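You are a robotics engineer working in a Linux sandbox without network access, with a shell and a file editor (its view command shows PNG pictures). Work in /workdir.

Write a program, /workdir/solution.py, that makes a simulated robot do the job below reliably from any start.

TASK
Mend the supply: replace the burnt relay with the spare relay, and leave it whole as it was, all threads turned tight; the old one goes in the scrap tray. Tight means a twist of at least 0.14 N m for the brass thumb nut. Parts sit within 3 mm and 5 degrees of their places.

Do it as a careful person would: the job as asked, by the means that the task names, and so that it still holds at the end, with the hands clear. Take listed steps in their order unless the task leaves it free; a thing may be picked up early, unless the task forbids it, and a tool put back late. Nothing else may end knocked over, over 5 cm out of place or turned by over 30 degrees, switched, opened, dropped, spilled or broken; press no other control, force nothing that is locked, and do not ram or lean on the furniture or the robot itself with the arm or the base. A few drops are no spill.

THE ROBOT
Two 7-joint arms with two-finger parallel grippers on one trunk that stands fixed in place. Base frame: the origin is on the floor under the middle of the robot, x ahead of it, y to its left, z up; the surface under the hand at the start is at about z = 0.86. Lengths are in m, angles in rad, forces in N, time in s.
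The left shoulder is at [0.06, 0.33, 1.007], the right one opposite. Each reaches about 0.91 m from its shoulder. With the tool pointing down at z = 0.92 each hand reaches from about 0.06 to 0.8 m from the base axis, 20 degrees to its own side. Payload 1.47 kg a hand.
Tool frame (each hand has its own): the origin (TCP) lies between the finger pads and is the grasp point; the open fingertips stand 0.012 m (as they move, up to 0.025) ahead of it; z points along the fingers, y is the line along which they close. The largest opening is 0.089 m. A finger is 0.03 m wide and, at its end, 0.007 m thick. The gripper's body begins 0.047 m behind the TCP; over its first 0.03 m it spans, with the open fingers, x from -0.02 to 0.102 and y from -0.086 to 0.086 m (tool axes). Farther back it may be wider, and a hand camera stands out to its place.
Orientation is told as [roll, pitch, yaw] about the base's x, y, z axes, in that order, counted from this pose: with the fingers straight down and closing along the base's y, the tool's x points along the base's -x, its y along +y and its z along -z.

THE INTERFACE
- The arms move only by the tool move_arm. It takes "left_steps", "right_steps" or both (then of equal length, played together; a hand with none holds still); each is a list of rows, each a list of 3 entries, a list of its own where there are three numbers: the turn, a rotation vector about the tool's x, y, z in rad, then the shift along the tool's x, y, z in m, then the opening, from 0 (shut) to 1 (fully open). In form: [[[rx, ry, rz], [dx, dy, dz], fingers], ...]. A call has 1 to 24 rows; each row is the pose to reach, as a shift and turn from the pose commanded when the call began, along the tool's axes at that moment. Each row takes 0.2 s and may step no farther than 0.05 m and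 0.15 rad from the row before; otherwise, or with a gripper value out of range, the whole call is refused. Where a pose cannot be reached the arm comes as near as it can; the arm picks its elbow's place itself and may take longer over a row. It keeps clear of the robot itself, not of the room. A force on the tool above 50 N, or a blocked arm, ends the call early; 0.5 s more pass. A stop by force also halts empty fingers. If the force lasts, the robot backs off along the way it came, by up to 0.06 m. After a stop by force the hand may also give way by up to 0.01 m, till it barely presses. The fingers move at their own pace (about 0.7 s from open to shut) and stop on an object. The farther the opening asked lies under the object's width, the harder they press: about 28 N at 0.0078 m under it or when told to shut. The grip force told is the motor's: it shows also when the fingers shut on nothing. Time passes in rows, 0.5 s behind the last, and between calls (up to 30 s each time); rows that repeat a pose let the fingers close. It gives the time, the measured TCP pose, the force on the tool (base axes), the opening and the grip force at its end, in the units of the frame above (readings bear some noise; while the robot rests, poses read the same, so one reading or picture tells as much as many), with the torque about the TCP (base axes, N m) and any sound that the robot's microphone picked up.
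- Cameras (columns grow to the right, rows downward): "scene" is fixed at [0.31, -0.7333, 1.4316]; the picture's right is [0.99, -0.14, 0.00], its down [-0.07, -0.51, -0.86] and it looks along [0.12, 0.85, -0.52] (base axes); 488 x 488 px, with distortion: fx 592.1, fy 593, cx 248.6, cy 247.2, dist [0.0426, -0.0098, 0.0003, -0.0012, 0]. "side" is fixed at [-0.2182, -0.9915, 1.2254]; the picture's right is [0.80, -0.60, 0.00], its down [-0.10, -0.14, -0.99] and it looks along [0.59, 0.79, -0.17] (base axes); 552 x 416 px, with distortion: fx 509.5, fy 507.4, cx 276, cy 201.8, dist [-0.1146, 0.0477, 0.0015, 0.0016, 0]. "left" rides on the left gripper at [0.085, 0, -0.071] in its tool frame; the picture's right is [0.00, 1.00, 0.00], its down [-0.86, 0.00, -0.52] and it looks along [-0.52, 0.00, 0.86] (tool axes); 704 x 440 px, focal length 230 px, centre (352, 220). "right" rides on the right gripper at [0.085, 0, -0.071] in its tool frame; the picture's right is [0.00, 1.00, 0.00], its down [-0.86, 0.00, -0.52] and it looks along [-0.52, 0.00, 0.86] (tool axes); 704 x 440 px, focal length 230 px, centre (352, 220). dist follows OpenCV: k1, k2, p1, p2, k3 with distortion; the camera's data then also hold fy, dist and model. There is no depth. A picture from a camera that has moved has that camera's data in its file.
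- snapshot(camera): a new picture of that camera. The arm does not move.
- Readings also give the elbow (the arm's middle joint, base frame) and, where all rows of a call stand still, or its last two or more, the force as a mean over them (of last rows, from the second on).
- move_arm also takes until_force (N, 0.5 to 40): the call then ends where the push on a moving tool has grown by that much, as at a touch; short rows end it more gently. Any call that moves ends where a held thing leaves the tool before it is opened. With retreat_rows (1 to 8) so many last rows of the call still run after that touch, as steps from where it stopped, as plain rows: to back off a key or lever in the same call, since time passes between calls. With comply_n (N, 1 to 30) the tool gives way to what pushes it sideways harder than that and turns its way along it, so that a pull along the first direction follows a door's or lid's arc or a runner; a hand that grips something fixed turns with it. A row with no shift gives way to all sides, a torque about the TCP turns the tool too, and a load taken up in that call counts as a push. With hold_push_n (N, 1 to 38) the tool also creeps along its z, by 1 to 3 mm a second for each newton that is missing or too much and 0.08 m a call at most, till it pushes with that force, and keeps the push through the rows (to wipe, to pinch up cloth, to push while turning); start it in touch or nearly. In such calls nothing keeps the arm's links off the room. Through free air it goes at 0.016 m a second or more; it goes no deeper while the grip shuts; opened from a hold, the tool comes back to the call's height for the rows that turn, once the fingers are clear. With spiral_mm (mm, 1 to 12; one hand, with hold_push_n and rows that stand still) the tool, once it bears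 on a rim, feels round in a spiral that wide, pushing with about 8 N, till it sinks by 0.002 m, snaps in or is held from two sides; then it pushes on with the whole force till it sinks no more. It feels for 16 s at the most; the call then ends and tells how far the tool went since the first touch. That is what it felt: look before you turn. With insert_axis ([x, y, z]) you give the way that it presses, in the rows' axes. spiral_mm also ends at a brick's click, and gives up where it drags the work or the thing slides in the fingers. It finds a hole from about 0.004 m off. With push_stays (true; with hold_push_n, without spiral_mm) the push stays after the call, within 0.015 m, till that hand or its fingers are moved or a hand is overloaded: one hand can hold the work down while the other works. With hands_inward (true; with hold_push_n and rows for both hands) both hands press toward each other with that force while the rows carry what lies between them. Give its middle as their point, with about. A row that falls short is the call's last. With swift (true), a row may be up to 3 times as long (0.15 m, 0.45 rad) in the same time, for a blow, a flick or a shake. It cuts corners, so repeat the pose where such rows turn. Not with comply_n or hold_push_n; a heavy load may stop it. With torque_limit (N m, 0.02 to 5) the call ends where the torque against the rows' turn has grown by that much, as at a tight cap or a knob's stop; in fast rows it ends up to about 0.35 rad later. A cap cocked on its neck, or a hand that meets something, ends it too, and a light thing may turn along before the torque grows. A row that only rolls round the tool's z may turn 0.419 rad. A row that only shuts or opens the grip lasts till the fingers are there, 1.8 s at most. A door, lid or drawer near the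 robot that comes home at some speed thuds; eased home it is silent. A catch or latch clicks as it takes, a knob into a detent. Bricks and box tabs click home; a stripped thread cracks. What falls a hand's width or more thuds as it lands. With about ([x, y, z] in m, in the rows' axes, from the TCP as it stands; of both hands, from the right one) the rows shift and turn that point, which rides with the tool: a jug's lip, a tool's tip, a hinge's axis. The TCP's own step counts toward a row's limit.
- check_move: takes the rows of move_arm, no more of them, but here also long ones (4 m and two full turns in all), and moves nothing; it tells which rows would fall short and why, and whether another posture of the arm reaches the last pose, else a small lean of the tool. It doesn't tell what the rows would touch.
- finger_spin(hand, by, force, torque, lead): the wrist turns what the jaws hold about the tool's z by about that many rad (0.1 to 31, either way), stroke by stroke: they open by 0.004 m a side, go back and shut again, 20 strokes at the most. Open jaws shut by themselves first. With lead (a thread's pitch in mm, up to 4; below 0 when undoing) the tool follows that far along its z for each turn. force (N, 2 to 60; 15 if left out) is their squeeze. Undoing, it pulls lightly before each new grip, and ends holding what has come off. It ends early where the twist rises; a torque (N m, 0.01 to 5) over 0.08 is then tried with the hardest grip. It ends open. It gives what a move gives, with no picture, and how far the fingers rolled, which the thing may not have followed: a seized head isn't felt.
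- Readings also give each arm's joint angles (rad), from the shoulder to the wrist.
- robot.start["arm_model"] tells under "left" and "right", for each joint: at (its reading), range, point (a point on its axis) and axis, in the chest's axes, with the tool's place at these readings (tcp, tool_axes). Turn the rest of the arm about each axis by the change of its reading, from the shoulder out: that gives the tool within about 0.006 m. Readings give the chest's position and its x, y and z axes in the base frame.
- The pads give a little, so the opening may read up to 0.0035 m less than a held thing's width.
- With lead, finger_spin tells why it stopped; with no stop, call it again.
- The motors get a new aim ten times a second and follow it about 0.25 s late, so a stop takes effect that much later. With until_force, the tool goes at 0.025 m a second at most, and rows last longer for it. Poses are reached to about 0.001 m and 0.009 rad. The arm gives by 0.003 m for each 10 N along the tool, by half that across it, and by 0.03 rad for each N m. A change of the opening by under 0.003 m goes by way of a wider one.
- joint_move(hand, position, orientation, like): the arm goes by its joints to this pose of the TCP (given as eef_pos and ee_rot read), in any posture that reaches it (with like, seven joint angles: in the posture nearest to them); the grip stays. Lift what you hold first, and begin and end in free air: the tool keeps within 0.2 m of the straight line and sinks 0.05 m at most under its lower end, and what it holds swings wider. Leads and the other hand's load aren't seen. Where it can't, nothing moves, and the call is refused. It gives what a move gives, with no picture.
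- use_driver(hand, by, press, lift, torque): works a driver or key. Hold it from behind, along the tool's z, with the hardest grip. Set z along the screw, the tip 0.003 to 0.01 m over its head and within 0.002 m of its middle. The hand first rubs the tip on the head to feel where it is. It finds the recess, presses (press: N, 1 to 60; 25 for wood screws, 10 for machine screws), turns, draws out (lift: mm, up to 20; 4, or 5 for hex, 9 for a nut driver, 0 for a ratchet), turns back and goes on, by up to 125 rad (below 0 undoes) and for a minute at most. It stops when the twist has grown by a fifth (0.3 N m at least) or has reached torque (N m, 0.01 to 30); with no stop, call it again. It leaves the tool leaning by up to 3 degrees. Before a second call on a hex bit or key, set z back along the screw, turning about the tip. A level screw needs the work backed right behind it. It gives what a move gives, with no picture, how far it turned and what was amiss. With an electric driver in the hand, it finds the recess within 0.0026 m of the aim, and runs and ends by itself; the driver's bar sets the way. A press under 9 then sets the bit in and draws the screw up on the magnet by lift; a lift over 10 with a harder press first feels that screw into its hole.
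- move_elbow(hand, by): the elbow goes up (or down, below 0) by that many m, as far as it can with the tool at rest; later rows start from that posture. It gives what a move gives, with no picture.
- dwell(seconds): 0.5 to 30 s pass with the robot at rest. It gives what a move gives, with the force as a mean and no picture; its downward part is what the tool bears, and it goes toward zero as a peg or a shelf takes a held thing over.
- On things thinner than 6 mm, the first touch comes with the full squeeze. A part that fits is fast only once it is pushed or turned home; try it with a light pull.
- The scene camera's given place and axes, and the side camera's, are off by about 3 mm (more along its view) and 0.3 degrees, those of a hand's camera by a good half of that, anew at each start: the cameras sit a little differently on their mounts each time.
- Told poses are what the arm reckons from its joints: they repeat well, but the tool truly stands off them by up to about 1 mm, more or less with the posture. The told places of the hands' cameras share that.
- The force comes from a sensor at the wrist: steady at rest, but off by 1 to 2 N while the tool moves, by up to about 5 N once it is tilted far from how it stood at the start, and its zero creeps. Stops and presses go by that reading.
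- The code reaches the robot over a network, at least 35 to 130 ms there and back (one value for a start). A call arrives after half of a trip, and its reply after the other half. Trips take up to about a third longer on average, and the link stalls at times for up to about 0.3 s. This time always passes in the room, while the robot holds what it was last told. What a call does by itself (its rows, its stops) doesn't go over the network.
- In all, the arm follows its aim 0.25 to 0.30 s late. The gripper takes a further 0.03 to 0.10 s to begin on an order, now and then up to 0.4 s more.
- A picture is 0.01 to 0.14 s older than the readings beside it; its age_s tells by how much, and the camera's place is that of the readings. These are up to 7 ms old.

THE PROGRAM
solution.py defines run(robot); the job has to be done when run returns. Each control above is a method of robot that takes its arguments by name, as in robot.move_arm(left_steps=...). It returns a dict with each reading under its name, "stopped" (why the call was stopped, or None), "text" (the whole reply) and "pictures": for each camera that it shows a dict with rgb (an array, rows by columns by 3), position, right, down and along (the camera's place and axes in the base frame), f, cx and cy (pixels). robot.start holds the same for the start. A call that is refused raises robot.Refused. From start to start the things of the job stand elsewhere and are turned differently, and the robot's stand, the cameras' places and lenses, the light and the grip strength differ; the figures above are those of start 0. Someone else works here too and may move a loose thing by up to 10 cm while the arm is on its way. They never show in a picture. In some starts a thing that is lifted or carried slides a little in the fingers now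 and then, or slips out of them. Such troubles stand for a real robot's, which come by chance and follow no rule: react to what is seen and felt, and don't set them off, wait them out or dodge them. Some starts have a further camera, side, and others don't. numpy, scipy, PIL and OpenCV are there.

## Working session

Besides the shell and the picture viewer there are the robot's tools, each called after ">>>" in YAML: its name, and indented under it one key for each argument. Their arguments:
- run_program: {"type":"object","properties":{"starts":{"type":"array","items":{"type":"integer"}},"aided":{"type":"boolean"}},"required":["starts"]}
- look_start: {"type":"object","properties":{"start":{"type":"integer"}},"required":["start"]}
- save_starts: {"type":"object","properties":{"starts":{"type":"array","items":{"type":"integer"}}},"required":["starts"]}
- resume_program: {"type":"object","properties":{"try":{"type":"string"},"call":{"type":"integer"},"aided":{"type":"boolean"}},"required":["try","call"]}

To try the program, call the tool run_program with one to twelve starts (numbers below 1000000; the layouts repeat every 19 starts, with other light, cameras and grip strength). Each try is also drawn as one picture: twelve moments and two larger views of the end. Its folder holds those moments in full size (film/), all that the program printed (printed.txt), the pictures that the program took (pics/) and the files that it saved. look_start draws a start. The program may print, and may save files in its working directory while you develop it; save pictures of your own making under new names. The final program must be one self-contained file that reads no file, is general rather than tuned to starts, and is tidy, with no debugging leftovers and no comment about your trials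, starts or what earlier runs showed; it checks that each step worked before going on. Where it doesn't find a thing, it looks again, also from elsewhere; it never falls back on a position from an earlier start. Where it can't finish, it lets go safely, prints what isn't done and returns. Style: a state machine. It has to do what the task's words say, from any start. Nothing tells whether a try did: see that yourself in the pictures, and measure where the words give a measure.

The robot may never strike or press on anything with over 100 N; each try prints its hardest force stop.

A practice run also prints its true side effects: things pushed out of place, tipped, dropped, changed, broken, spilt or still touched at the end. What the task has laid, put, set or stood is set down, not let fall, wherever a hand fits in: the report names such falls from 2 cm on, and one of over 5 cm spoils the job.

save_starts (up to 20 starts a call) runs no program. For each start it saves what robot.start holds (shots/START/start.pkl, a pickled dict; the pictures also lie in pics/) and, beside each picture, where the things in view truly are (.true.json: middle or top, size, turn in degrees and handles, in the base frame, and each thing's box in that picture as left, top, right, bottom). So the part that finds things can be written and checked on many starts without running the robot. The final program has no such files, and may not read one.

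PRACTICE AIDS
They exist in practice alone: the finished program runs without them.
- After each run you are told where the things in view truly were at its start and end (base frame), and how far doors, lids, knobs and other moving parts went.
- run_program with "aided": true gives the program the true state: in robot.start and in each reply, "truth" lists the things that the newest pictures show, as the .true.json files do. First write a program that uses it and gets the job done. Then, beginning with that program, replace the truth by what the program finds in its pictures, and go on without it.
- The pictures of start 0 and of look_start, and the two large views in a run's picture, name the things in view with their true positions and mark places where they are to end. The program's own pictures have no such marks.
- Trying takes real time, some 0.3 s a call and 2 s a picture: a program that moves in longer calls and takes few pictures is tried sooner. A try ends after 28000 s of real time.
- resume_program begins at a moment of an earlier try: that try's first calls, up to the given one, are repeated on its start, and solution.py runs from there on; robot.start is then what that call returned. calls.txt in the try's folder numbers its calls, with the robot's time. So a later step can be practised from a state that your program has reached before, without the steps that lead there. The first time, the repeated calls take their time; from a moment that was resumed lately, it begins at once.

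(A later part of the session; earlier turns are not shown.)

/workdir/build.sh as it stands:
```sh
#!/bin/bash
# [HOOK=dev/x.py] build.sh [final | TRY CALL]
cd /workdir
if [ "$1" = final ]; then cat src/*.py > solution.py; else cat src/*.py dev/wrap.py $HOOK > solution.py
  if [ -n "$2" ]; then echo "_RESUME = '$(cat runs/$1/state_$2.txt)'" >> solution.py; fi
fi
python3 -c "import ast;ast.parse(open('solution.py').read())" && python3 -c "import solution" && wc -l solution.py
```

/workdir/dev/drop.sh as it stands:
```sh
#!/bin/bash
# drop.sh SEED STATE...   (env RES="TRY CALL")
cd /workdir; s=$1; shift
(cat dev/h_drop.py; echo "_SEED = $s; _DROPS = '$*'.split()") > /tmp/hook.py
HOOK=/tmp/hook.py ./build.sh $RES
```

View /workdir/v/a.png

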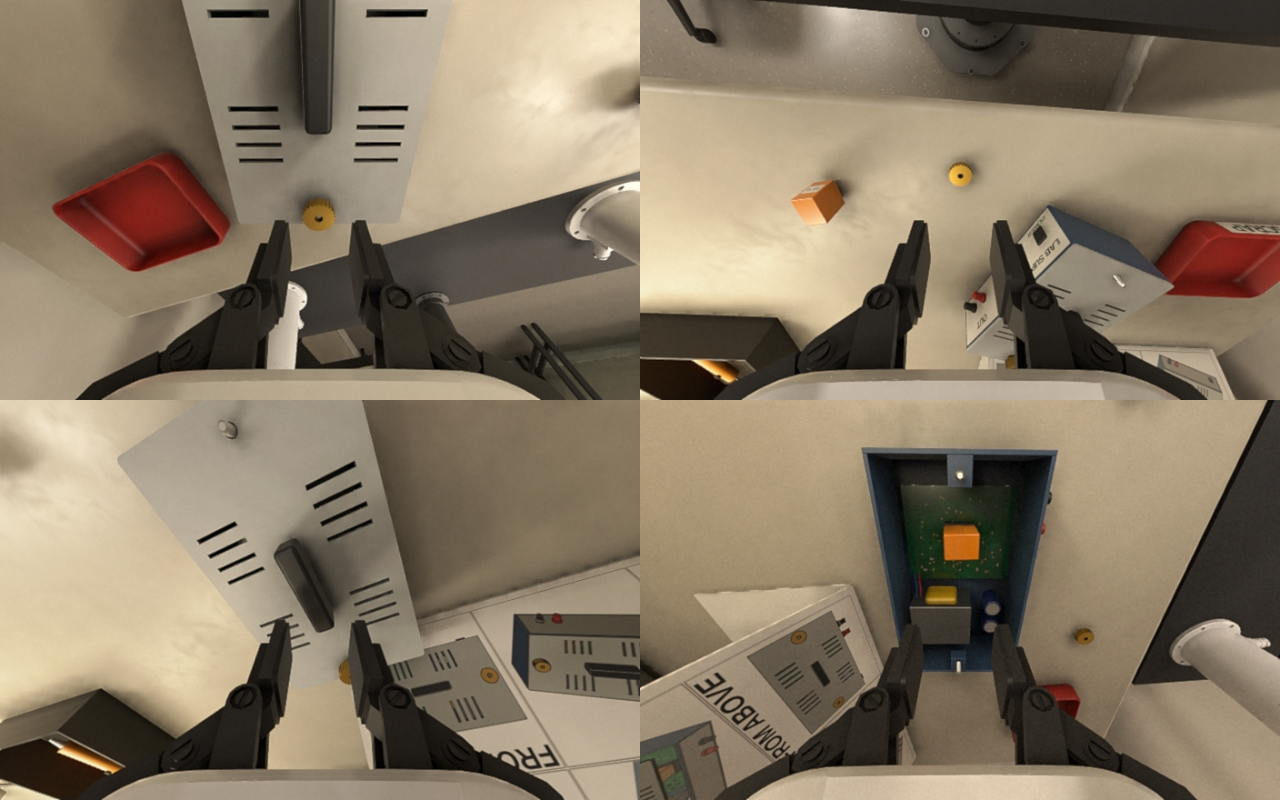

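```bash
cd /workdir; dev/drop.sh 7 PARK_NUT PLUG_SPARE FIT_COVER START_NUT
```

```text
2404 solution.py
```

>>> run_program:
  starts: [154,155,156,157,158,159]
  aided: true

```text
start 154: the program ran to its end; ended at 1186 s after 702 calls; force stops 0; side effects: none; picture: runs/054_start154/film.png
truly, at the start (base frame, m): bench supply case middle [0.64, -0.042, 0.898], turned -104.0 degrees; supply cover middle [0.647, -0.044, 0.935], turned -104.0 degrees; spare relay middle [0.674, -0.328, 0.881], turned -143.0 degrees; brass thumb nut middle [0.668, 0.039, 0.933], turned -104.0 degrees; brass thumb nut middle [0.627, -0.128, 0.933], turned -104.0 degrees; scrap top [0.599, 0.18, 0.864], turned -90.0 degrees; scrap tray middle [0.599, 0.18, 0.875], turned -90.0 degrees
truly, at the end (base frame, m): bench supply case middle [0.639, -0.041, 0.898], turned -105.0 degrees; supply cover middle [0.647, -0.043, 0.935], turned -105.0 degrees; spare relay middle [0.638, -0.078, 0.894], turned -105.0 degrees; brass thumb nut middle [0.668, 0.04, 0.933], turned 65.0 degrees; brass thumb nut middle [0.625, -0.126, 0.933], turned 158.0 degrees; burnt relay middle [0.6, 0.181, 0.885], turned -90.0 degrees; scrap top [0.599, 0.18, 0.864], turned -90.0 degrees
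t=125.9 PARK_NUT: the nut slipped out of the fingers.
t=147.6   ->LOOS tilt 0/0 z0.866 err 2
t=426.0 PLUG_SPARE: the spare relay slipped out of the fingers.
t=452.0   ->LOOS tilt 90/90 z0.87 err 3
t=544.3   ->LOOS tilt 90/90 z0.87 err 3
t=598.8   ->LOOS tilt 0/0 z0.881 err 3
t=716.7 FIT_COVER: the cover slipped out of the fingers.
t=737.9   ->LOOS tilt 0/0 z0.871 err 8
t=831.2 START_NUT: the nut slipped out of the fingers.
t=848.5   ->LOOS tilt 0/0 z0.866 err 2
t=1010.8 A nut is on its seat and bears a twist of 0.21 N m.
t=1169.6 A nut is on its seat and bears a twist of 0.22 N m.
t=1185.7 The supply is mended.

start 155: the program ran to its end; ended at 1402 s after 853 calls; force stops 0; side effects: none; picture: runs/054_start155/film.png
truly, at the start (base frame, m): bench supply case middle [0.584, 0.032, 0.898], turned -85.0 degrees; supply cover middle [0.592, 0.033, 0.935], turned -85.0 degrees; spare relay middle [0.607, -0.161, 0.881], turned 65.0 degrees; brass thumb nut middle [0.585, 0.118, 0.933], turned -85.0 degrees; brass thumb nut middle [0.599, -0.053, 0.933], turned -85.0 degrees; burnt relay middle [0.595, -0.003, 0.894], turned -85.0 degrees; scrap top [0.549, 0.28, 0.864], turned -90.0 degrees; scrap tray middle [0.549, 0.28, 0.875], turned -90.0 degrees
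truly, at the end (base frame, m): bench supply case middle [0.583, 0.033, 0.898], turned -86.0 degrees; supply cover middle [0.591, 0.033, 0.935], turned -86.0 degrees; spare relay middle [0.594, -0.003, 0.894], turned -86.0 degrees; brass thumb nut middle [0.585, 0.119, 0.933], turned 96.0 degrees; brass thumb nut middle [0.597, -0.053, 0.933], turned 169.0 degrees; burnt relay middle [0.547, 0.281, 0.885], turned -45.0 degrees; scrap top [0.549, 0.28, 0.864], turned -90.0 degrees; scrap tray middle [0.549, 0.28, 0.875], turned -90.0 degrees
t=114.3 PARK_NUT: the nut slipped out of the fingers.
t=141.9   ->LOOS tilt 0/0 z0.933 err 1
t=430.1 PLUG_SPARE: the spare relay slipped out of the fingers.
t=461.0   ->LOOS tilt 90/90 z0.87 err 3
t=546.9   ->LOOS tilt 90/90 z0.87 err 3
t=606.0   ->LOOS tilt 0/0 z0.881 err 3
t=719.9 FIT_COVER: the cover slipped out of the fingers.
t=736.8   ->LOOS tilt 4/4 z0.878 err 8
t=838.1 START_NUT: the nut slipped out of the fingers.
t=855.0   ->LOOS tilt 180/180 z0.866 err 1
t=915.4   ->LOOS tilt 180/180 z0.867 err 2
t=967.1   ->LOOS tilt 90/90 z0.871 err 1
t=1026.8   ->LOOS tilt 90/90 z0.871 err 1
t=1079.2   ->LOOS tilt 0/0 z0.866 err 2
t=1230.3 A nut is on its seat and bears a twist of 0.24 N m.
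t=1386.7 A nut is on its seat and bears a twist of 0.22 N m.
t=1401.5 The supply is mended.

start 156: the program ran to its end; ended at 1050 s after 643 calls; force stops 0; side effects: none; picture: runs/054_start156/film.png
truly, at the start (base frame, m): bench supply case middle [0.611, -0.101, 0.898], turned -84.0 degrees; supply cover middle [0.618, -0.1, 0.935], turned -84.0 degrees; spare relay middle [0.393, 0.01, 0.881], turned 107.0 degrees; brass thumb nut middle [0.609, -0.015, 0.933], turned -84.0 degrees; brass thumb nut middle [0.628, -0.186, 0.933], turned -84.0 degrees; burnt relay middle [0.622, -0.136, 0.894], turned -84.0 degrees; scrap top [0.499, 0.28, 0.864], turned -90.0 degrees; scrap tray middle [0.499, 0.28, 0.875], turned -90.0 degrees
truly, at the end (base frame, m): bench supply case middle [0.609, -0.101, 0.898], turned -85.0 degrees; supply cover middle [0.617, -0.101, 0.935], turned -85.0 degrees; spare relay middle [0.62, -0.136, 0.894], turned 95.0 degrees; brass thumb nut middle [0.609, -0.015, 0.933], turned -62.0 degrees; brass thumb nut middle [0.624, -0.186, 0.933], turned 84.0 degrees; burnt relay middle [0.498, 0.282, 0.885], turned -45.0 degrees; scrap top [0.499, 0.28, 0.864], turned -90.0 degrees; scrap tray middle [0.499, 0.28, 0.875], turned -90.0 degrees
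t=124.6 PARK_NUT: the nut slipped out of the fingers.
t=146.0   ->LOOS tilt 0/0 z0.866 err 2
t=406.4 PLUG_SPARE: the spare relay slipped out of the fingers.
t=424.0   ->LOOS tilt 0/0 z0.881 err 3
t=533.0 FIT_COVER: the cover slipped out of the fingers.
t=605.5   ->LOOS tilt 0/0 z0.871 err 8
t=684.5 START_NUT: the nut slipped out of the fingers.
t=701.3   ->LOOS tilt 0/0 z0.866 err 2
t=880.5 A nut is on its seat and bears a twist of 0.28 N m.
t=1031.1 A nut is on its seat and bears a twist of 0.25 N m.
t=1049.8 The supply is mended.

start 157: the program ran to its end; ended at 986 s after 588 calls; force stops 0; side effects: none; picture: runs/054_start157/film.png
truly, at the start (base frame, m): bench supply case middle [0.542, -0.014, 0.898], turned -27.0 degrees; supply cover middle [0.545, -0.007, 0.935], turned -27.0 degrees; spare relay middle [0.525, -0.222, 0.881], turned -124.0 degrees; brass thumb nut middle [0.469, 0.032, 0.933], turned -27.0 degrees; brass thumb nut middle [0.622, -0.046, 0.933], turned -27.0 degrees; burnt relay middle [0.577, -0.023, 0.894], turned -27.0 degrees; scrap top [0.499, 0.23, 0.864], turned -90.0 degrees; scrap tray middle [0.499, 0.23, 0.875], turned -90.0 degrees
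truly, at the end (base frame, m): bench supply case middle [0.541, -0.015, 0.898], turned -27.0 degrees; supply cover middle [0.545, -0.009, 0.935], turned -27.0 degrees; spare relay middle [0.577, -0.024, 0.894], turned -27.0 degrees; brass thumb nut middle [0.468, 0.031, 0.933], turned 168.0 degrees; brass thumb nut middle [0.622, -0.047, 0.933], turned 140.0 degrees; burnt relay middle [0.499, 0.23, 0.885], turned -45.0 degrees; scrap top [0.499, 0.23, 0.864], turned -90.0 degrees; scrap tray middle [0.499, 0.23, 0.875], turned -90.0 degrees
t=121.5 PARK_NUT: the nut slipped out of the fingers.
t=138.1   ->LOOS tilt 0/0 z0.866 err 2
t=412.2 PLUG_SPARE: the spare relay slipped out of the fingers.
t=434.5   ->LOOS tilt 0/0 z0.881 err 3
t=539.5 FIT_COVER: the cover slipped out of the fingers.
t=560.8   ->LOOS tilt 0/0 z0.871 err 8
t=665.0 START_NUT: the nut slipped out of the fingers.
t=705.3   ->FITT tilt 0/0 z0.938 err 4
t=814.4 A nut is on its seat and bears a twist of 0.26 N m.
t=965.0 A nut is on its seat and bears a twist of 0.23 N m.
t=986.1 The supply is mended.

start 158: the program ran to its end; ended at 1070 s after 637 calls; force stops 0; side effects: none; picture: runs/054_start158/film.png
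truly, at the start (base frame, m): bench supply case middle [0.57, -0.106, 0.898], turned -116.0 degrees; supply cover middle [0.577, -0.109, 0.935], turned -116.0 degrees; spare relay middle [0.608, -0.345, 0.881], turned 156.0 degrees; brass thumb nut middle [0.614, -0.032, 0.933], turned -116.0 degrees; brass thumb nut middle [0.54, -0.187, 0.933], turned -116.0 degrees; burnt relay middle [0.561, -0.142, 0.894], turned -116.0 degrees; scrap top [0.549, 0.13, 0.864], turned -90.0 degrees; scrap tray middle [0.549, 0.13, 0.875], turned -90.0 degrees
truly, at the end (base frame, m): bench supply case middle [0.57, -0.107, 0.898], turned -116.0 degrees; supply cover middle [0.577, -0.11, 0.935], turned -115.0 degrees; spare relay middle [0.562, -0.142, 0.894], turned 64.0 degrees; brass thumb nut middle [0.614, -0.033, 0.933], turned 78.0 degrees; brass thumb nut middle [0.54, -0.187, 0.933], turned 112.0 degrees; burnt relay middle [0.549, 0.13, 0.885], turned -90.0 degrees; scrap top [0.549, 0.13, 0.864], turned -90.0 degrees
t=120.3 PARK_NUT: the nut slipped out of the fingers.
t=148.5   ->LOOS tilt 0/0 z0.933 err 1
t=392.3 PLUG_SPARE: the spare relay slipped out of the fingers.
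t=408.8   ->LOOS tilt 0/0 z0.881 err 3
t=459.1 PLUG_SPARE: the fingers did not close on the spare relay.
t=477.6   ->LOOS tilt 0/0 z0.881 err 3
t=586.4 FIT_COVER: the cover slipped out of the fingers.
t=612.5   ->LOOS tilt 0/0 z0.871 err 8
t=712.2 START_NUT: the nut slipped out of the fingers.
t=729.7   ->LOOS tilt 0/0 z0.866 err 2
t=894.5 A nut is on its seat and bears a twist of 0.22 N m.
t=1051.0 A nut is on its seat and bears a twist of 0.21 N m.
t=1069.5 The supply is mended.

start 159: the program ran to its end; ended at 1007 s after 588 calls; force stops 0; side effects: ps nut0 on the floor; picture: runs/054_start159/film.png
truly, at the start (base frame, m): bench supply case middle [0.561, -0.022, 0.898], turned -74.0 degrees; supply cover middle [0.569, -0.02, 0.935], turned -74.0 degrees; spare relay middle [0.6, -0.184, 0.881], turned 15.0 degrees; brass thumb nut middle [0.546, 0.063, 0.933], turned -74.0 degrees; brass thumb nut middle [0.592, -0.103, 0.933], turned -74.0 degrees; burnt relay middle [0.579, -0.055, 0.894], turned -74.0 degrees; scrap top [0.499, 0.18, 0.864], turned -90.0 degrees; scrap tray middle [0.499, 0.18, 0.875], turned -90.0 degrees
truly, at the end (base frame, m): bench supply case middle [0.561, -0.022, 0.898], turned -75.0 degrees; supply cover middle [0.569, -0.021, 0.935], turned -75.0 degrees; spare relay middle [0.578, -0.055, 0.894], turned -75.0 degrees; brass thumb nut middle [0.376, -0.905, 0.011], turned 76.0 degrees; brass thumb nut middle [0.417, -0.129, 0.866], turned -158.0 degrees; burnt relay middle [0.502, 0.18, 0.885], turned -44.0 degrees; scrap top [0.499, 0.18, 0.864], turned -90.0 degrees; scrap tray middle [0.499, 0.18, 0.875], turned -90.0 degrees
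t=122.0 PARK_NUT: the nut slipped out of the fingers.
t=138.2   ->LOOS tilt 0/0 z0.866 err 2
t=399.1 PLUG_SPARE: the spare relay slipped out of the fingers.
t=417.9   ->LOOS tilt 90/90 z0.87 err 3
t=505.5   ->LOOS tilt 90/90 z0.87 err 3
t=578.6   ->LOOS tilt 0/0 z0.881 err 3
t=706.3 FIT_COVER: the cover slipped out of the fingers.
t=723.8   ->LOOS tilt 12/12 z0.878 err 10
t=843.1 START_NUT: the nut slipped out of the fingers.
t=913.4   ->LOST tilt 0/0 z0.866 err 183
t=913.4 RECOVER: the nut is nowhere to be seen.
t=996.7   ->LOST tilt 0/0 z0.866 err 183
t=996.7 RECOVER: the nut is nowhere to be seen.
t=1006.7 Not done: a thumb nut is not tight.
```

```bash
cd /workdir; ./build.sh final; cmp solution.py old/solution_053.py && echo same
```

```text
2245 solution.py
same
```

>>> run_program:
  starts: [160,161,162,163,164,165,166,167,168,169,170,171]

```text
start 160: the program ran to its end; ended at 960 s after 592 calls; force stops 0; side effects: none; picture: runs/055_start160/film.png
truly, at the start (base frame, m): bench supply case middle [0.496, -0.17, 0.898], turned -103.0 degrees; supply cover middle [0.504, -0.172, 0.935], turned -103.0 degrees; spare relay middle [0.47, -0.367, 0.881], turned 94.0 degrees; brass thumb nut middle [0.523, -0.088, 0.933], turned -103.0 degrees; brass thumb nut middle [0.484, -0.256, 0.933], turned -103.0 degrees; burnt relay middle [0.495, -0.207, 0.894], turned -103.0 degrees; scrap top [0.449, 0.13, 0.864], turned -90.0 degrees; scrap tray middle [0.449, 0.13, 0.875], turned -90.0 degrees; supply leaflet middle [0.722, -0.004, 0.993], turned -85.0 degrees
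truly, at the end (base frame, m): bench supply case middle [0.496, -0.171, 0.898], turned -103.0 degrees; supply cover middle [0.505, -0.173, 0.935], turned -103.0 degrees; spare relay middle [0.496, -0.207, 0.895], turned 76.0 degrees; brass thumb nut middle [0.524, -0.089, 0.933], turned 139.0 degrees; brass thumb nut middle [0.485, -0.256, 0.933], turned -163.0 degrees; burnt relay middle [0.448, 0.131, 0.885], turned -45.0 degrees; scrap top [0.449, 0.13, 0.864], turned -90.0 degrees
PARK_NUT: the nut slipped out of the fingers.
PARK_NUT: the nut slipped out of the fingers.
A nut is on its seat and bears a twist of 0.27 N m.
A nut is on its seat and bears a twist of 0.25 N m.
The supply is mended.

start 161: the program ran to its end; ended at 816 s after 493 calls; force stops 0; side effects: none; picture: runs/055_start161/film.png
truly, at the start (base frame, m): bench supply case middle [0.507, -0.177, 0.898], turned -81.0 degrees; supply cover middle [0.515, -0.176, 0.935], turned -81.0 degrees; spare relay middle [0.461, -0.324, 0.881], turned -24.0 degrees; brass thumb nut middle [0.501, -0.091, 0.933], turned -81.0 degrees; brass thumb nut middle [0.529, -0.261, 0.933], turned -81.0 degrees; burnt relay middle [0.521, -0.212, 0.894], turned -81.0 degrees; scrap top [0.498, 0.06, 0.864], turned 106.0 degrees; scrap tray middle [0.498, 0.06, 0.875], turned 106.0 degrees
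truly, at the end (base frame, m): bench supply case middle [0.504, -0.178, 0.898], turned -82.0 degrees; supply cover middle [0.512, -0.177, 0.935], turned -82.0 degrees; spare relay middle [0.518, -0.212, 0.894], turned 98.0 degrees; brass thumb nut middle [0.5, -0.091, 0.933], turned 147.0 degrees; brass thumb nut middle [0.524, -0.262, 0.933], turned 46.0 degrees; burnt relay middle [0.498, 0.062, 0.885], turned -46.0 degrees; scrap top [0.498, 0.06, 0.864], turned 106.0 degrees
PARK_COVER: the cover slipped out of the fingers.
A nut is on its seat and bears a twist of 0.27 N m.
A nut is on its seat and bears a twist of 0.22 N m.
The supply is mended.

start 162: the program ran to its end; ended at 942 s after 548 calls; force stops 0; side effects: none; picture: runs/055_start162/film.png
truly, at the start (base frame, m): bench supply case middle [0.452, 0.062, 0.898], turned -22.0 degrees; supply cover middle [0.455, 0.069, 0.935], turned -22.0 degrees; spare relay middle [0.34, -0.177, 0.881], turned 102.0 degrees; brass thumb nut middle [0.376, 0.101, 0.933], turned -22.0 degrees; brass thumb nut middle [0.535, 0.037, 0.933], turned -22.0 degrees; scrap top [0.399, 0.28, 0.864], turned -90.0 degrees; scrap tray middle [0.399, 0.28, 0.875], turned -90.0 degrees; supply leaflet middle [0.725, 0.233, 0.993], turned -91.0 degrees
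truly, at the end (base frame, m): bench supply case middle [0.453, 0.061, 0.898], turned -22.0 degrees; supply cover middle [0.457, 0.068, 0.935], turned -22.0 degrees; spare relay middle [0.49, 0.055, 0.894], turned 158.0 degrees; brass thumb nut middle [0.376, 0.1, 0.933], turned -151.0 degrees; brass thumb nut middle [0.536, 0.037, 0.933], turned 165.0 degrees; burnt relay middle [0.399, 0.282, 0.885], turned -46.0 degrees; scrap top [0.399, 0.28, 0.864], turned -90.0 degrees; scrap tray middle [0.399, 0.28, 0.875], turned -90.0 degrees
PLUG_SPARE: the spare relay slipped out of the fingers.
FIT_COVER: the fingers did not close on the cover.
A nut is on its seat and bears a twist of 0.27 N m.
A nut is on its seat and bears a twist of 0.30 N m.
The supply is mended.

start 163: the program ran to its end; ended at 843 s after 513 calls; force stops 0; side effects: none; picture: runs/055_start163/film.png
truly, at the start (base frame, m): bench supply case middle [0.591, -0.087, 0.898], turned -110.0 degrees; supply cover middle [0.598, -0.09, 0.935], turned -110.0 degrees; spare relay middle [0.731, -0.086, 0.881], turned -69.0 degrees; brass thumb nut middle [0.628, -0.009, 0.933], turned -110.0 degrees; brass thumb nut middle [0.568, -0.171, 0.933], turned -110.0 degrees; scrap top [0.689, 0.184, 0.864], turned -20.0 degrees; scrap tray middle [0.689, 0.184, 0.875], turned -20.0 degrees
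truly, at the end (base frame, m): bench supply case middle [0.59, -0.087, 0.898], turned -111.0 degrees; supply cover middle [0.597, -0.089, 0.935], turned -111.0 degrees; spare relay middle [0.585, -0.123, 0.894], turned 69.0 degrees; brass thumb nut middle [0.628, -0.009, 0.933], turned 108.0 degrees; brass thumb nut middle [0.566, -0.17, 0.933], turned 96.0 degrees; burnt relay middle [0.687, 0.181, 0.885], turned -45.0 degrees; scrap top [0.689, 0.184, 0.864], turned -20.0 degrees
A nut is on its seat and bears a twist of 0.20 N m.
A nut is on its seat and bears a twist of 0.20 N m.
The supply is mended.

start 164: the program ran to its end; ended at 899 s after 524 calls; force stops 0; side effects: none; picture: runs/055_start164/film.png
truly, at the start (base frame, m): bench supply case middle [0.645, 0.107, 0.898], turned -105.0 degrees; supply cover middle [0.653, 0.105, 0.935], turned -105.0 degrees; spare relay middle [0.628, -0.198, 0.881], turned -42.0 degrees; brass thumb nut middle [0.675, 0.188, 0.933], turned -105.0 degrees; brass thumb nut middle [0.631, 0.022, 0.933], turned -105.0 degrees; scrap top [0.549, 0.33, 0.864], turned -90.0 degrees; scrap tray middle [0.549, 0.33, 0.875], turned -90.0 degrees
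truly, at the end (base frame, m): bench supply case middle [0.644, 0.108, 0.898], turned -105.0 degrees; supply cover middle [0.652, 0.106, 0.935], turned -105.0 degrees; spare relay middle [0.641, 0.072, 0.895], turned -105.0 degrees; brass thumb nut middle [0.675, 0.189, 0.933], turned 76.0 degrees; brass thumb nut middle [0.629, 0.023, 0.933], turned -2.0 degrees; burnt relay middle [0.55, 0.331, 0.885], turned -135.0 degrees; scrap top [0.549, 0.33, 0.864], turned -90.0 degrees; scrap tray middle [0.549, 0.33, 0.875], turned -90.0 degrees
PLUG_SPARE: the spare relay is not where it was.
A nut is on its seat and bears a twist of 0.22 N m.
A nut is on its seat and bears a twist of 0.22 N m.
The supply is mended.

start 165: the program ran to its end; ended at 763 s after 462 calls; force stops 0; side effects: none; picture: runs/055_start165/film.png
truly, at the start (base frame, m): bench supply case middle [0.581, -0.181, 0.898], turned -113.0 degrees; supply cover middle [0.589, -0.184, 0.935], turned -113.0 degrees; spare relay middle [0.434, -0.318, 0.881], turned -94.0 degrees; brass thumb nut middle [0.622, -0.105, 0.933], turned -113.0 degrees; brass thumb nut middle [0.555, -0.263, 0.933], turned -113.0 degrees; scrap top [0.499, 0.13, 0.864], turned -90.0 degrees; scrap tray middle [0.499, 0.13, 0.875], turned -90.0 degrees
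truly, at the end (base frame, m): bench supply case middle [0.581, -0.182, 0.898], turned -113.0 degrees; supply cover middle [0.589, -0.185, 0.935], turned -113.0 degrees; spare relay middle [0.574, -0.219, 0.895], turned -113.0 degrees; brass thumb nut middle [0.622, -0.106, 0.933], turned 113.0 degrees; brass thumb nut middle [0.554, -0.264, 0.933], turned 119.0 degrees; burnt relay middle [0.499, 0.128, 0.885], turned -90.0 degrees; scrap top [0.499, 0.13, 0.864], turned -90.0 degrees
A nut is on its seat and bears a twist of 0.27 N m.
A nut is on its seat and bears a twist of 0.23 N m.
The supply is mended.

start 166: the program ran to its end; ended at 794 s after 487 calls; force stops 0; side effects: none; picture: runs/055_start166/film.png
truly, at the start (base frame, m): bench supply case middle [0.503, 0.031, 0.898], turned -68.0 degrees; supply cover middle [0.51, 0.033, 0.935], turned -68.0 degrees; spare relay middle [0.492, -0.117, 0.881], turned 98.0 degrees; brass thumb nut middle [0.479, 0.113, 0.933], turned -68.0 degrees; brass thumb nut middle [0.542, -0.047, 0.933], turned -68.0 degrees; burnt relay middle [0.523, 0.0, 0.894], turned -68.0 degrees; scrap top [0.449, 0.23, 0.864], turned -90.0 degrees; scrap tray middle [0.449, 0.23, 0.875], turned -90.0 degrees
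truly, at the end (base frame, m): bench supply case middle [0.502, 0.03, 0.898], turned -69.0 degrees; supply cover middle [0.509, 0.034, 0.935], turned -69.0 degrees; spare relay middle [0.523, -0.001, 0.894], turned 111.0 degrees; brass thumb nut middle [0.479, 0.113, 0.933], turned -176.0 degrees; brass thumb nut middle [0.54, -0.047, 0.933], turned 121.0 degrees; burnt relay middle [0.449, 0.23, 0.885], turned -45.0 degrees; scrap top [0.449, 0.23, 0.864], turned -90.0 degrees; scrap tray middle [0.449, 0.23, 0.875], turned -90.0 degrees
A nut is on its seat and bears a twist of 0.23 N m.
A nut is on its seat and bears a twist of 0.24 N m.
The supply is mended.

start 167: the program ran to its end; ended at 757 s after 457 calls; force stops 0; side effects: none; picture: runs/055_start167/film.png
truly, at the start (base frame, m): bench supply case middle [0.465, -0.158, 0.898], turned -51.0 degrees; supply cover middle [0.471, -0.153, 0.935], turned -51.0 degrees; spare relay middle [0.433, -0.361, 0.881], turned -58.0 degrees; brass thumb nut middle [0.417, -0.086, 0.933], turned -51.0 degrees; brass thumb nut middle [0.526, -0.219, 0.933], turned -51.0 degrees; burnt relay middle [0.494, -0.181, 0.894], turned -51.0 degrees; scrap top [0.449, 0.13, 0.864], turned -90.0 degrees; scrap tray middle [0.449, 0.13, 0.875], turned -90.0 degrees; supply leaflet middle [0.818, 0.019, 0.993], turned -99.0 degrees
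truly, at the end (base frame, m): bench supply case middle [0.464, -0.158, 0.898], turned -51.0 degrees; supply cover middle [0.471, -0.153, 0.935], turned -52.0 degrees; spare relay middle [0.493, -0.181, 0.894], turned -51.0 degrees; brass thumb nut middle [0.417, -0.086, 0.933], turned -161.0 degrees; brass thumb nut middle [0.524, -0.22, 0.933], turned 95.0 degrees; burnt relay middle [0.448, 0.131, 0.885], turned 0.0 degrees; scrap top [0.449, 0.13, 0.864], turned -90.0 degrees
A nut is on its seat and bears a twist of 0.26 N m.
A nut is on its seat and bears a twist of 0.29 N m.
The supply is mended.

start 168: the program ran to its end; ended at 846 s after 508 calls; force stops 0; side effects: none; picture: runs/055_start168/film.png
truly, at the start (base frame, m): bench supply case middle [0.528, 0.025, 0.898], turned -60.0 degrees; supply cover middle [0.535, 0.029, 0.935], turned -60.0 degrees; spare relay middle [0.619, -0.222, 0.881], turned -117.0 degrees; brass thumb nut middle [0.492, 0.103, 0.933], turned -60.0 degrees; brass thumb nut middle [0.577, -0.046, 0.933], turned -60.0 degrees; burnt relay middle [0.552, -0.003, 0.894], turned -60.0 degrees; scrap top [0.499, 0.33, 0.864], turned -90.0 degrees; scrap tray middle [0.499, 0.33, 0.875], turned -90.0 degrees
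truly, at the end (base frame, m): bench supply case middle [0.528, 0.023, 0.898], turned -60.0 degrees; supply cover middle [0.535, 0.027, 0.935], turned -60.0 degrees; spare relay middle [0.553, -0.004, 0.894], turned -60.0 degrees; brass thumb nut middle [0.492, 0.102, 0.933], turned 176.0 degrees; brass thumb nut middle [0.577, -0.047, 0.933], turned 83.0 degrees; burnt relay middle [0.501, 0.331, 0.885], turned -45.0 degrees; scrap top [0.499, 0.33, 0.864], turned -90.0 degrees; scrap tray middle [0.499, 0.33, 0.875], turned -90.0 degrees
PLUG_SPARE: the spare relay is not where it was.
A nut is on its seat and bears a twist of 0.24 N m.
A nut is on its seat and bears a twist of 0.20 N m.
The supply is mended.

start 169: the program ran to its end; ended at 800 s after 472 calls; force stops 0; side effects: none; picture: runs/055_start169/film.png
truly, at the start (base frame, m): bench supply case middle [0.543, -0.058, 0.898], turned -111.0 degrees; supply cover middle [0.55, -0.061, 0.935], turned -111.0 degrees; spare relay middle [0.579, -0.277, 0.881], turned -13.0 degrees; brass thumb nut middle [0.581, 0.019, 0.933], turned -111.0 degrees; brass thumb nut middle [0.519, -0.142, 0.933], turned -111.0 degrees; scrap top [0.499, 0.23, 0.864], turned -90.0 degrees; scrap tray middle [0.499, 0.23, 0.875], turned -90.0 degrees
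truly, at the end (base frame, m): bench supply case middle [0.541, -0.058, 0.898], turned -112.0 degrees; supply cover middle [0.549, -0.061, 0.935], turned -112.0 degrees; spare relay middle [0.536, -0.094, 0.894], turned -112.0 degrees; brass thumb nut middle [0.581, 0.019, 0.933], turned 138.0 degrees; brass thumb nut middle [0.517, -0.141, 0.933], turned 113.0 degrees; burnt relay middle [0.499, 0.231, 0.885], turned -135.0 degrees; scrap top [0.499, 0.23, 0.864], turned -90.0 degrees; scrap tray middle [0.499, 0.23, 0.875], turned -90.0 degrees
A nut is on its seat and bears a twist of 0.29 N m.
A nut is on its seat and bears a twist of 0.24 N m.
The supply is mended.

start 170: the program ran to its end; ended at 815 s after 469 calls; force stops 0; side effects: none; picture: runs/055_start170/film.png
truly, at the start (base frame, m): bench supply case middle [0.48, -0.033, 0.898], turned -80.0 degrees; supply cover middle [0.488, -0.031, 0.935], turned -80.0 degrees; spare relay middle [0.418, -0.2, 0.881], turned 167.0 degrees; brass thumb nut middle [0.473, 0.053, 0.933], turned -80.0 degrees; brass thumb nut middle [0.503, -0.116, 0.933], turned -80.0 degrees; burnt relay middle [0.494, -0.067, 0.894], turned -80.0 degrees; scrap top [0.399, 0.18, 0.864], turned -90.0 degrees; scrap tray middle [0.399, 0.18, 0.875], turned -90.0 degrees
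truly, at the end (base frame, m): bench supply case middle [0.503, -0.063, 0.898], turned -73.0 degrees; supply cover middle [0.511, -0.061, 0.935], turned -73.0 degrees; spare relay middle [0.521, -0.096, 0.895], turned 107.0 degrees; brass thumb nut middle [0.485, 0.021, 0.933], turned -177.0 degrees; brass thumb nut middle [0.536, -0.143, 0.933], turned 91.0 degrees; burnt relay middle [0.398, 0.18, 0.885], turned -46.0 degrees; scrap top [0.399, 0.18, 0.864], turned -90.0 degrees; scrap tray middle [0.399, 0.18, 0.875], turned -90.0 degrees
UNDO_NUT: the supply has moved.
A nut is on its seat and bears a twist of 0.22 N m.
A nut is on its seat and bears a twist of 0.29 N m.
The supply is mended.

start 171: the program ran to its end; ended at 768 s after 449 calls; force stops 0; side effects: none; picture: runs/055_start171/film.png
truly, at the start (base frame, m): bench supply case middle [0.492, -0.072, 0.898], turned -112.0 degrees; supply cover middle [0.499, -0.075, 0.935], turned -112.0 degrees; spare relay middle [0.47, -0.222, 0.881], turned 164.0 degrees; brass thumb nut middle [0.531, 0.005, 0.933], turned -112.0 degrees; brass thumb nut middle [0.467, -0.155, 0.933], turned -112.0 degrees; scrap top [0.399, 0.13, 0.864], turned -90.0 degrees; scrap tray middle [0.399, 0.13, 0.875], turned -90.0 degrees; supply leaflet middle [0.746, 0.048, 0.993], turned -91.0 degrees
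truly, at the end (base frame, m): bench supply case middle [0.49, -0.072, 0.898], turned -112.0 degrees; supply cover middle [0.499, -0.074, 0.935], turned -112.0 degrees; spare relay middle [0.485, -0.108, 0.894], turned -112.0 degrees; brass thumb nut middle [0.53, 0.005, 0.933], turned 137.0 degrees; brass thumb nut middle [0.465, -0.154, 0.933], turned 83.0 degrees; burnt relay middle [0.399, 0.13, 0.885], turned -90.0 degrees; scrap top [0.399, 0.13, 0.864], turned -90.0 degrees
A nut is on its seat and bears a twist of 0.28 N m.
A nut is on its seat and bears a twist of 0.26 N m.
The supply is mended.
```

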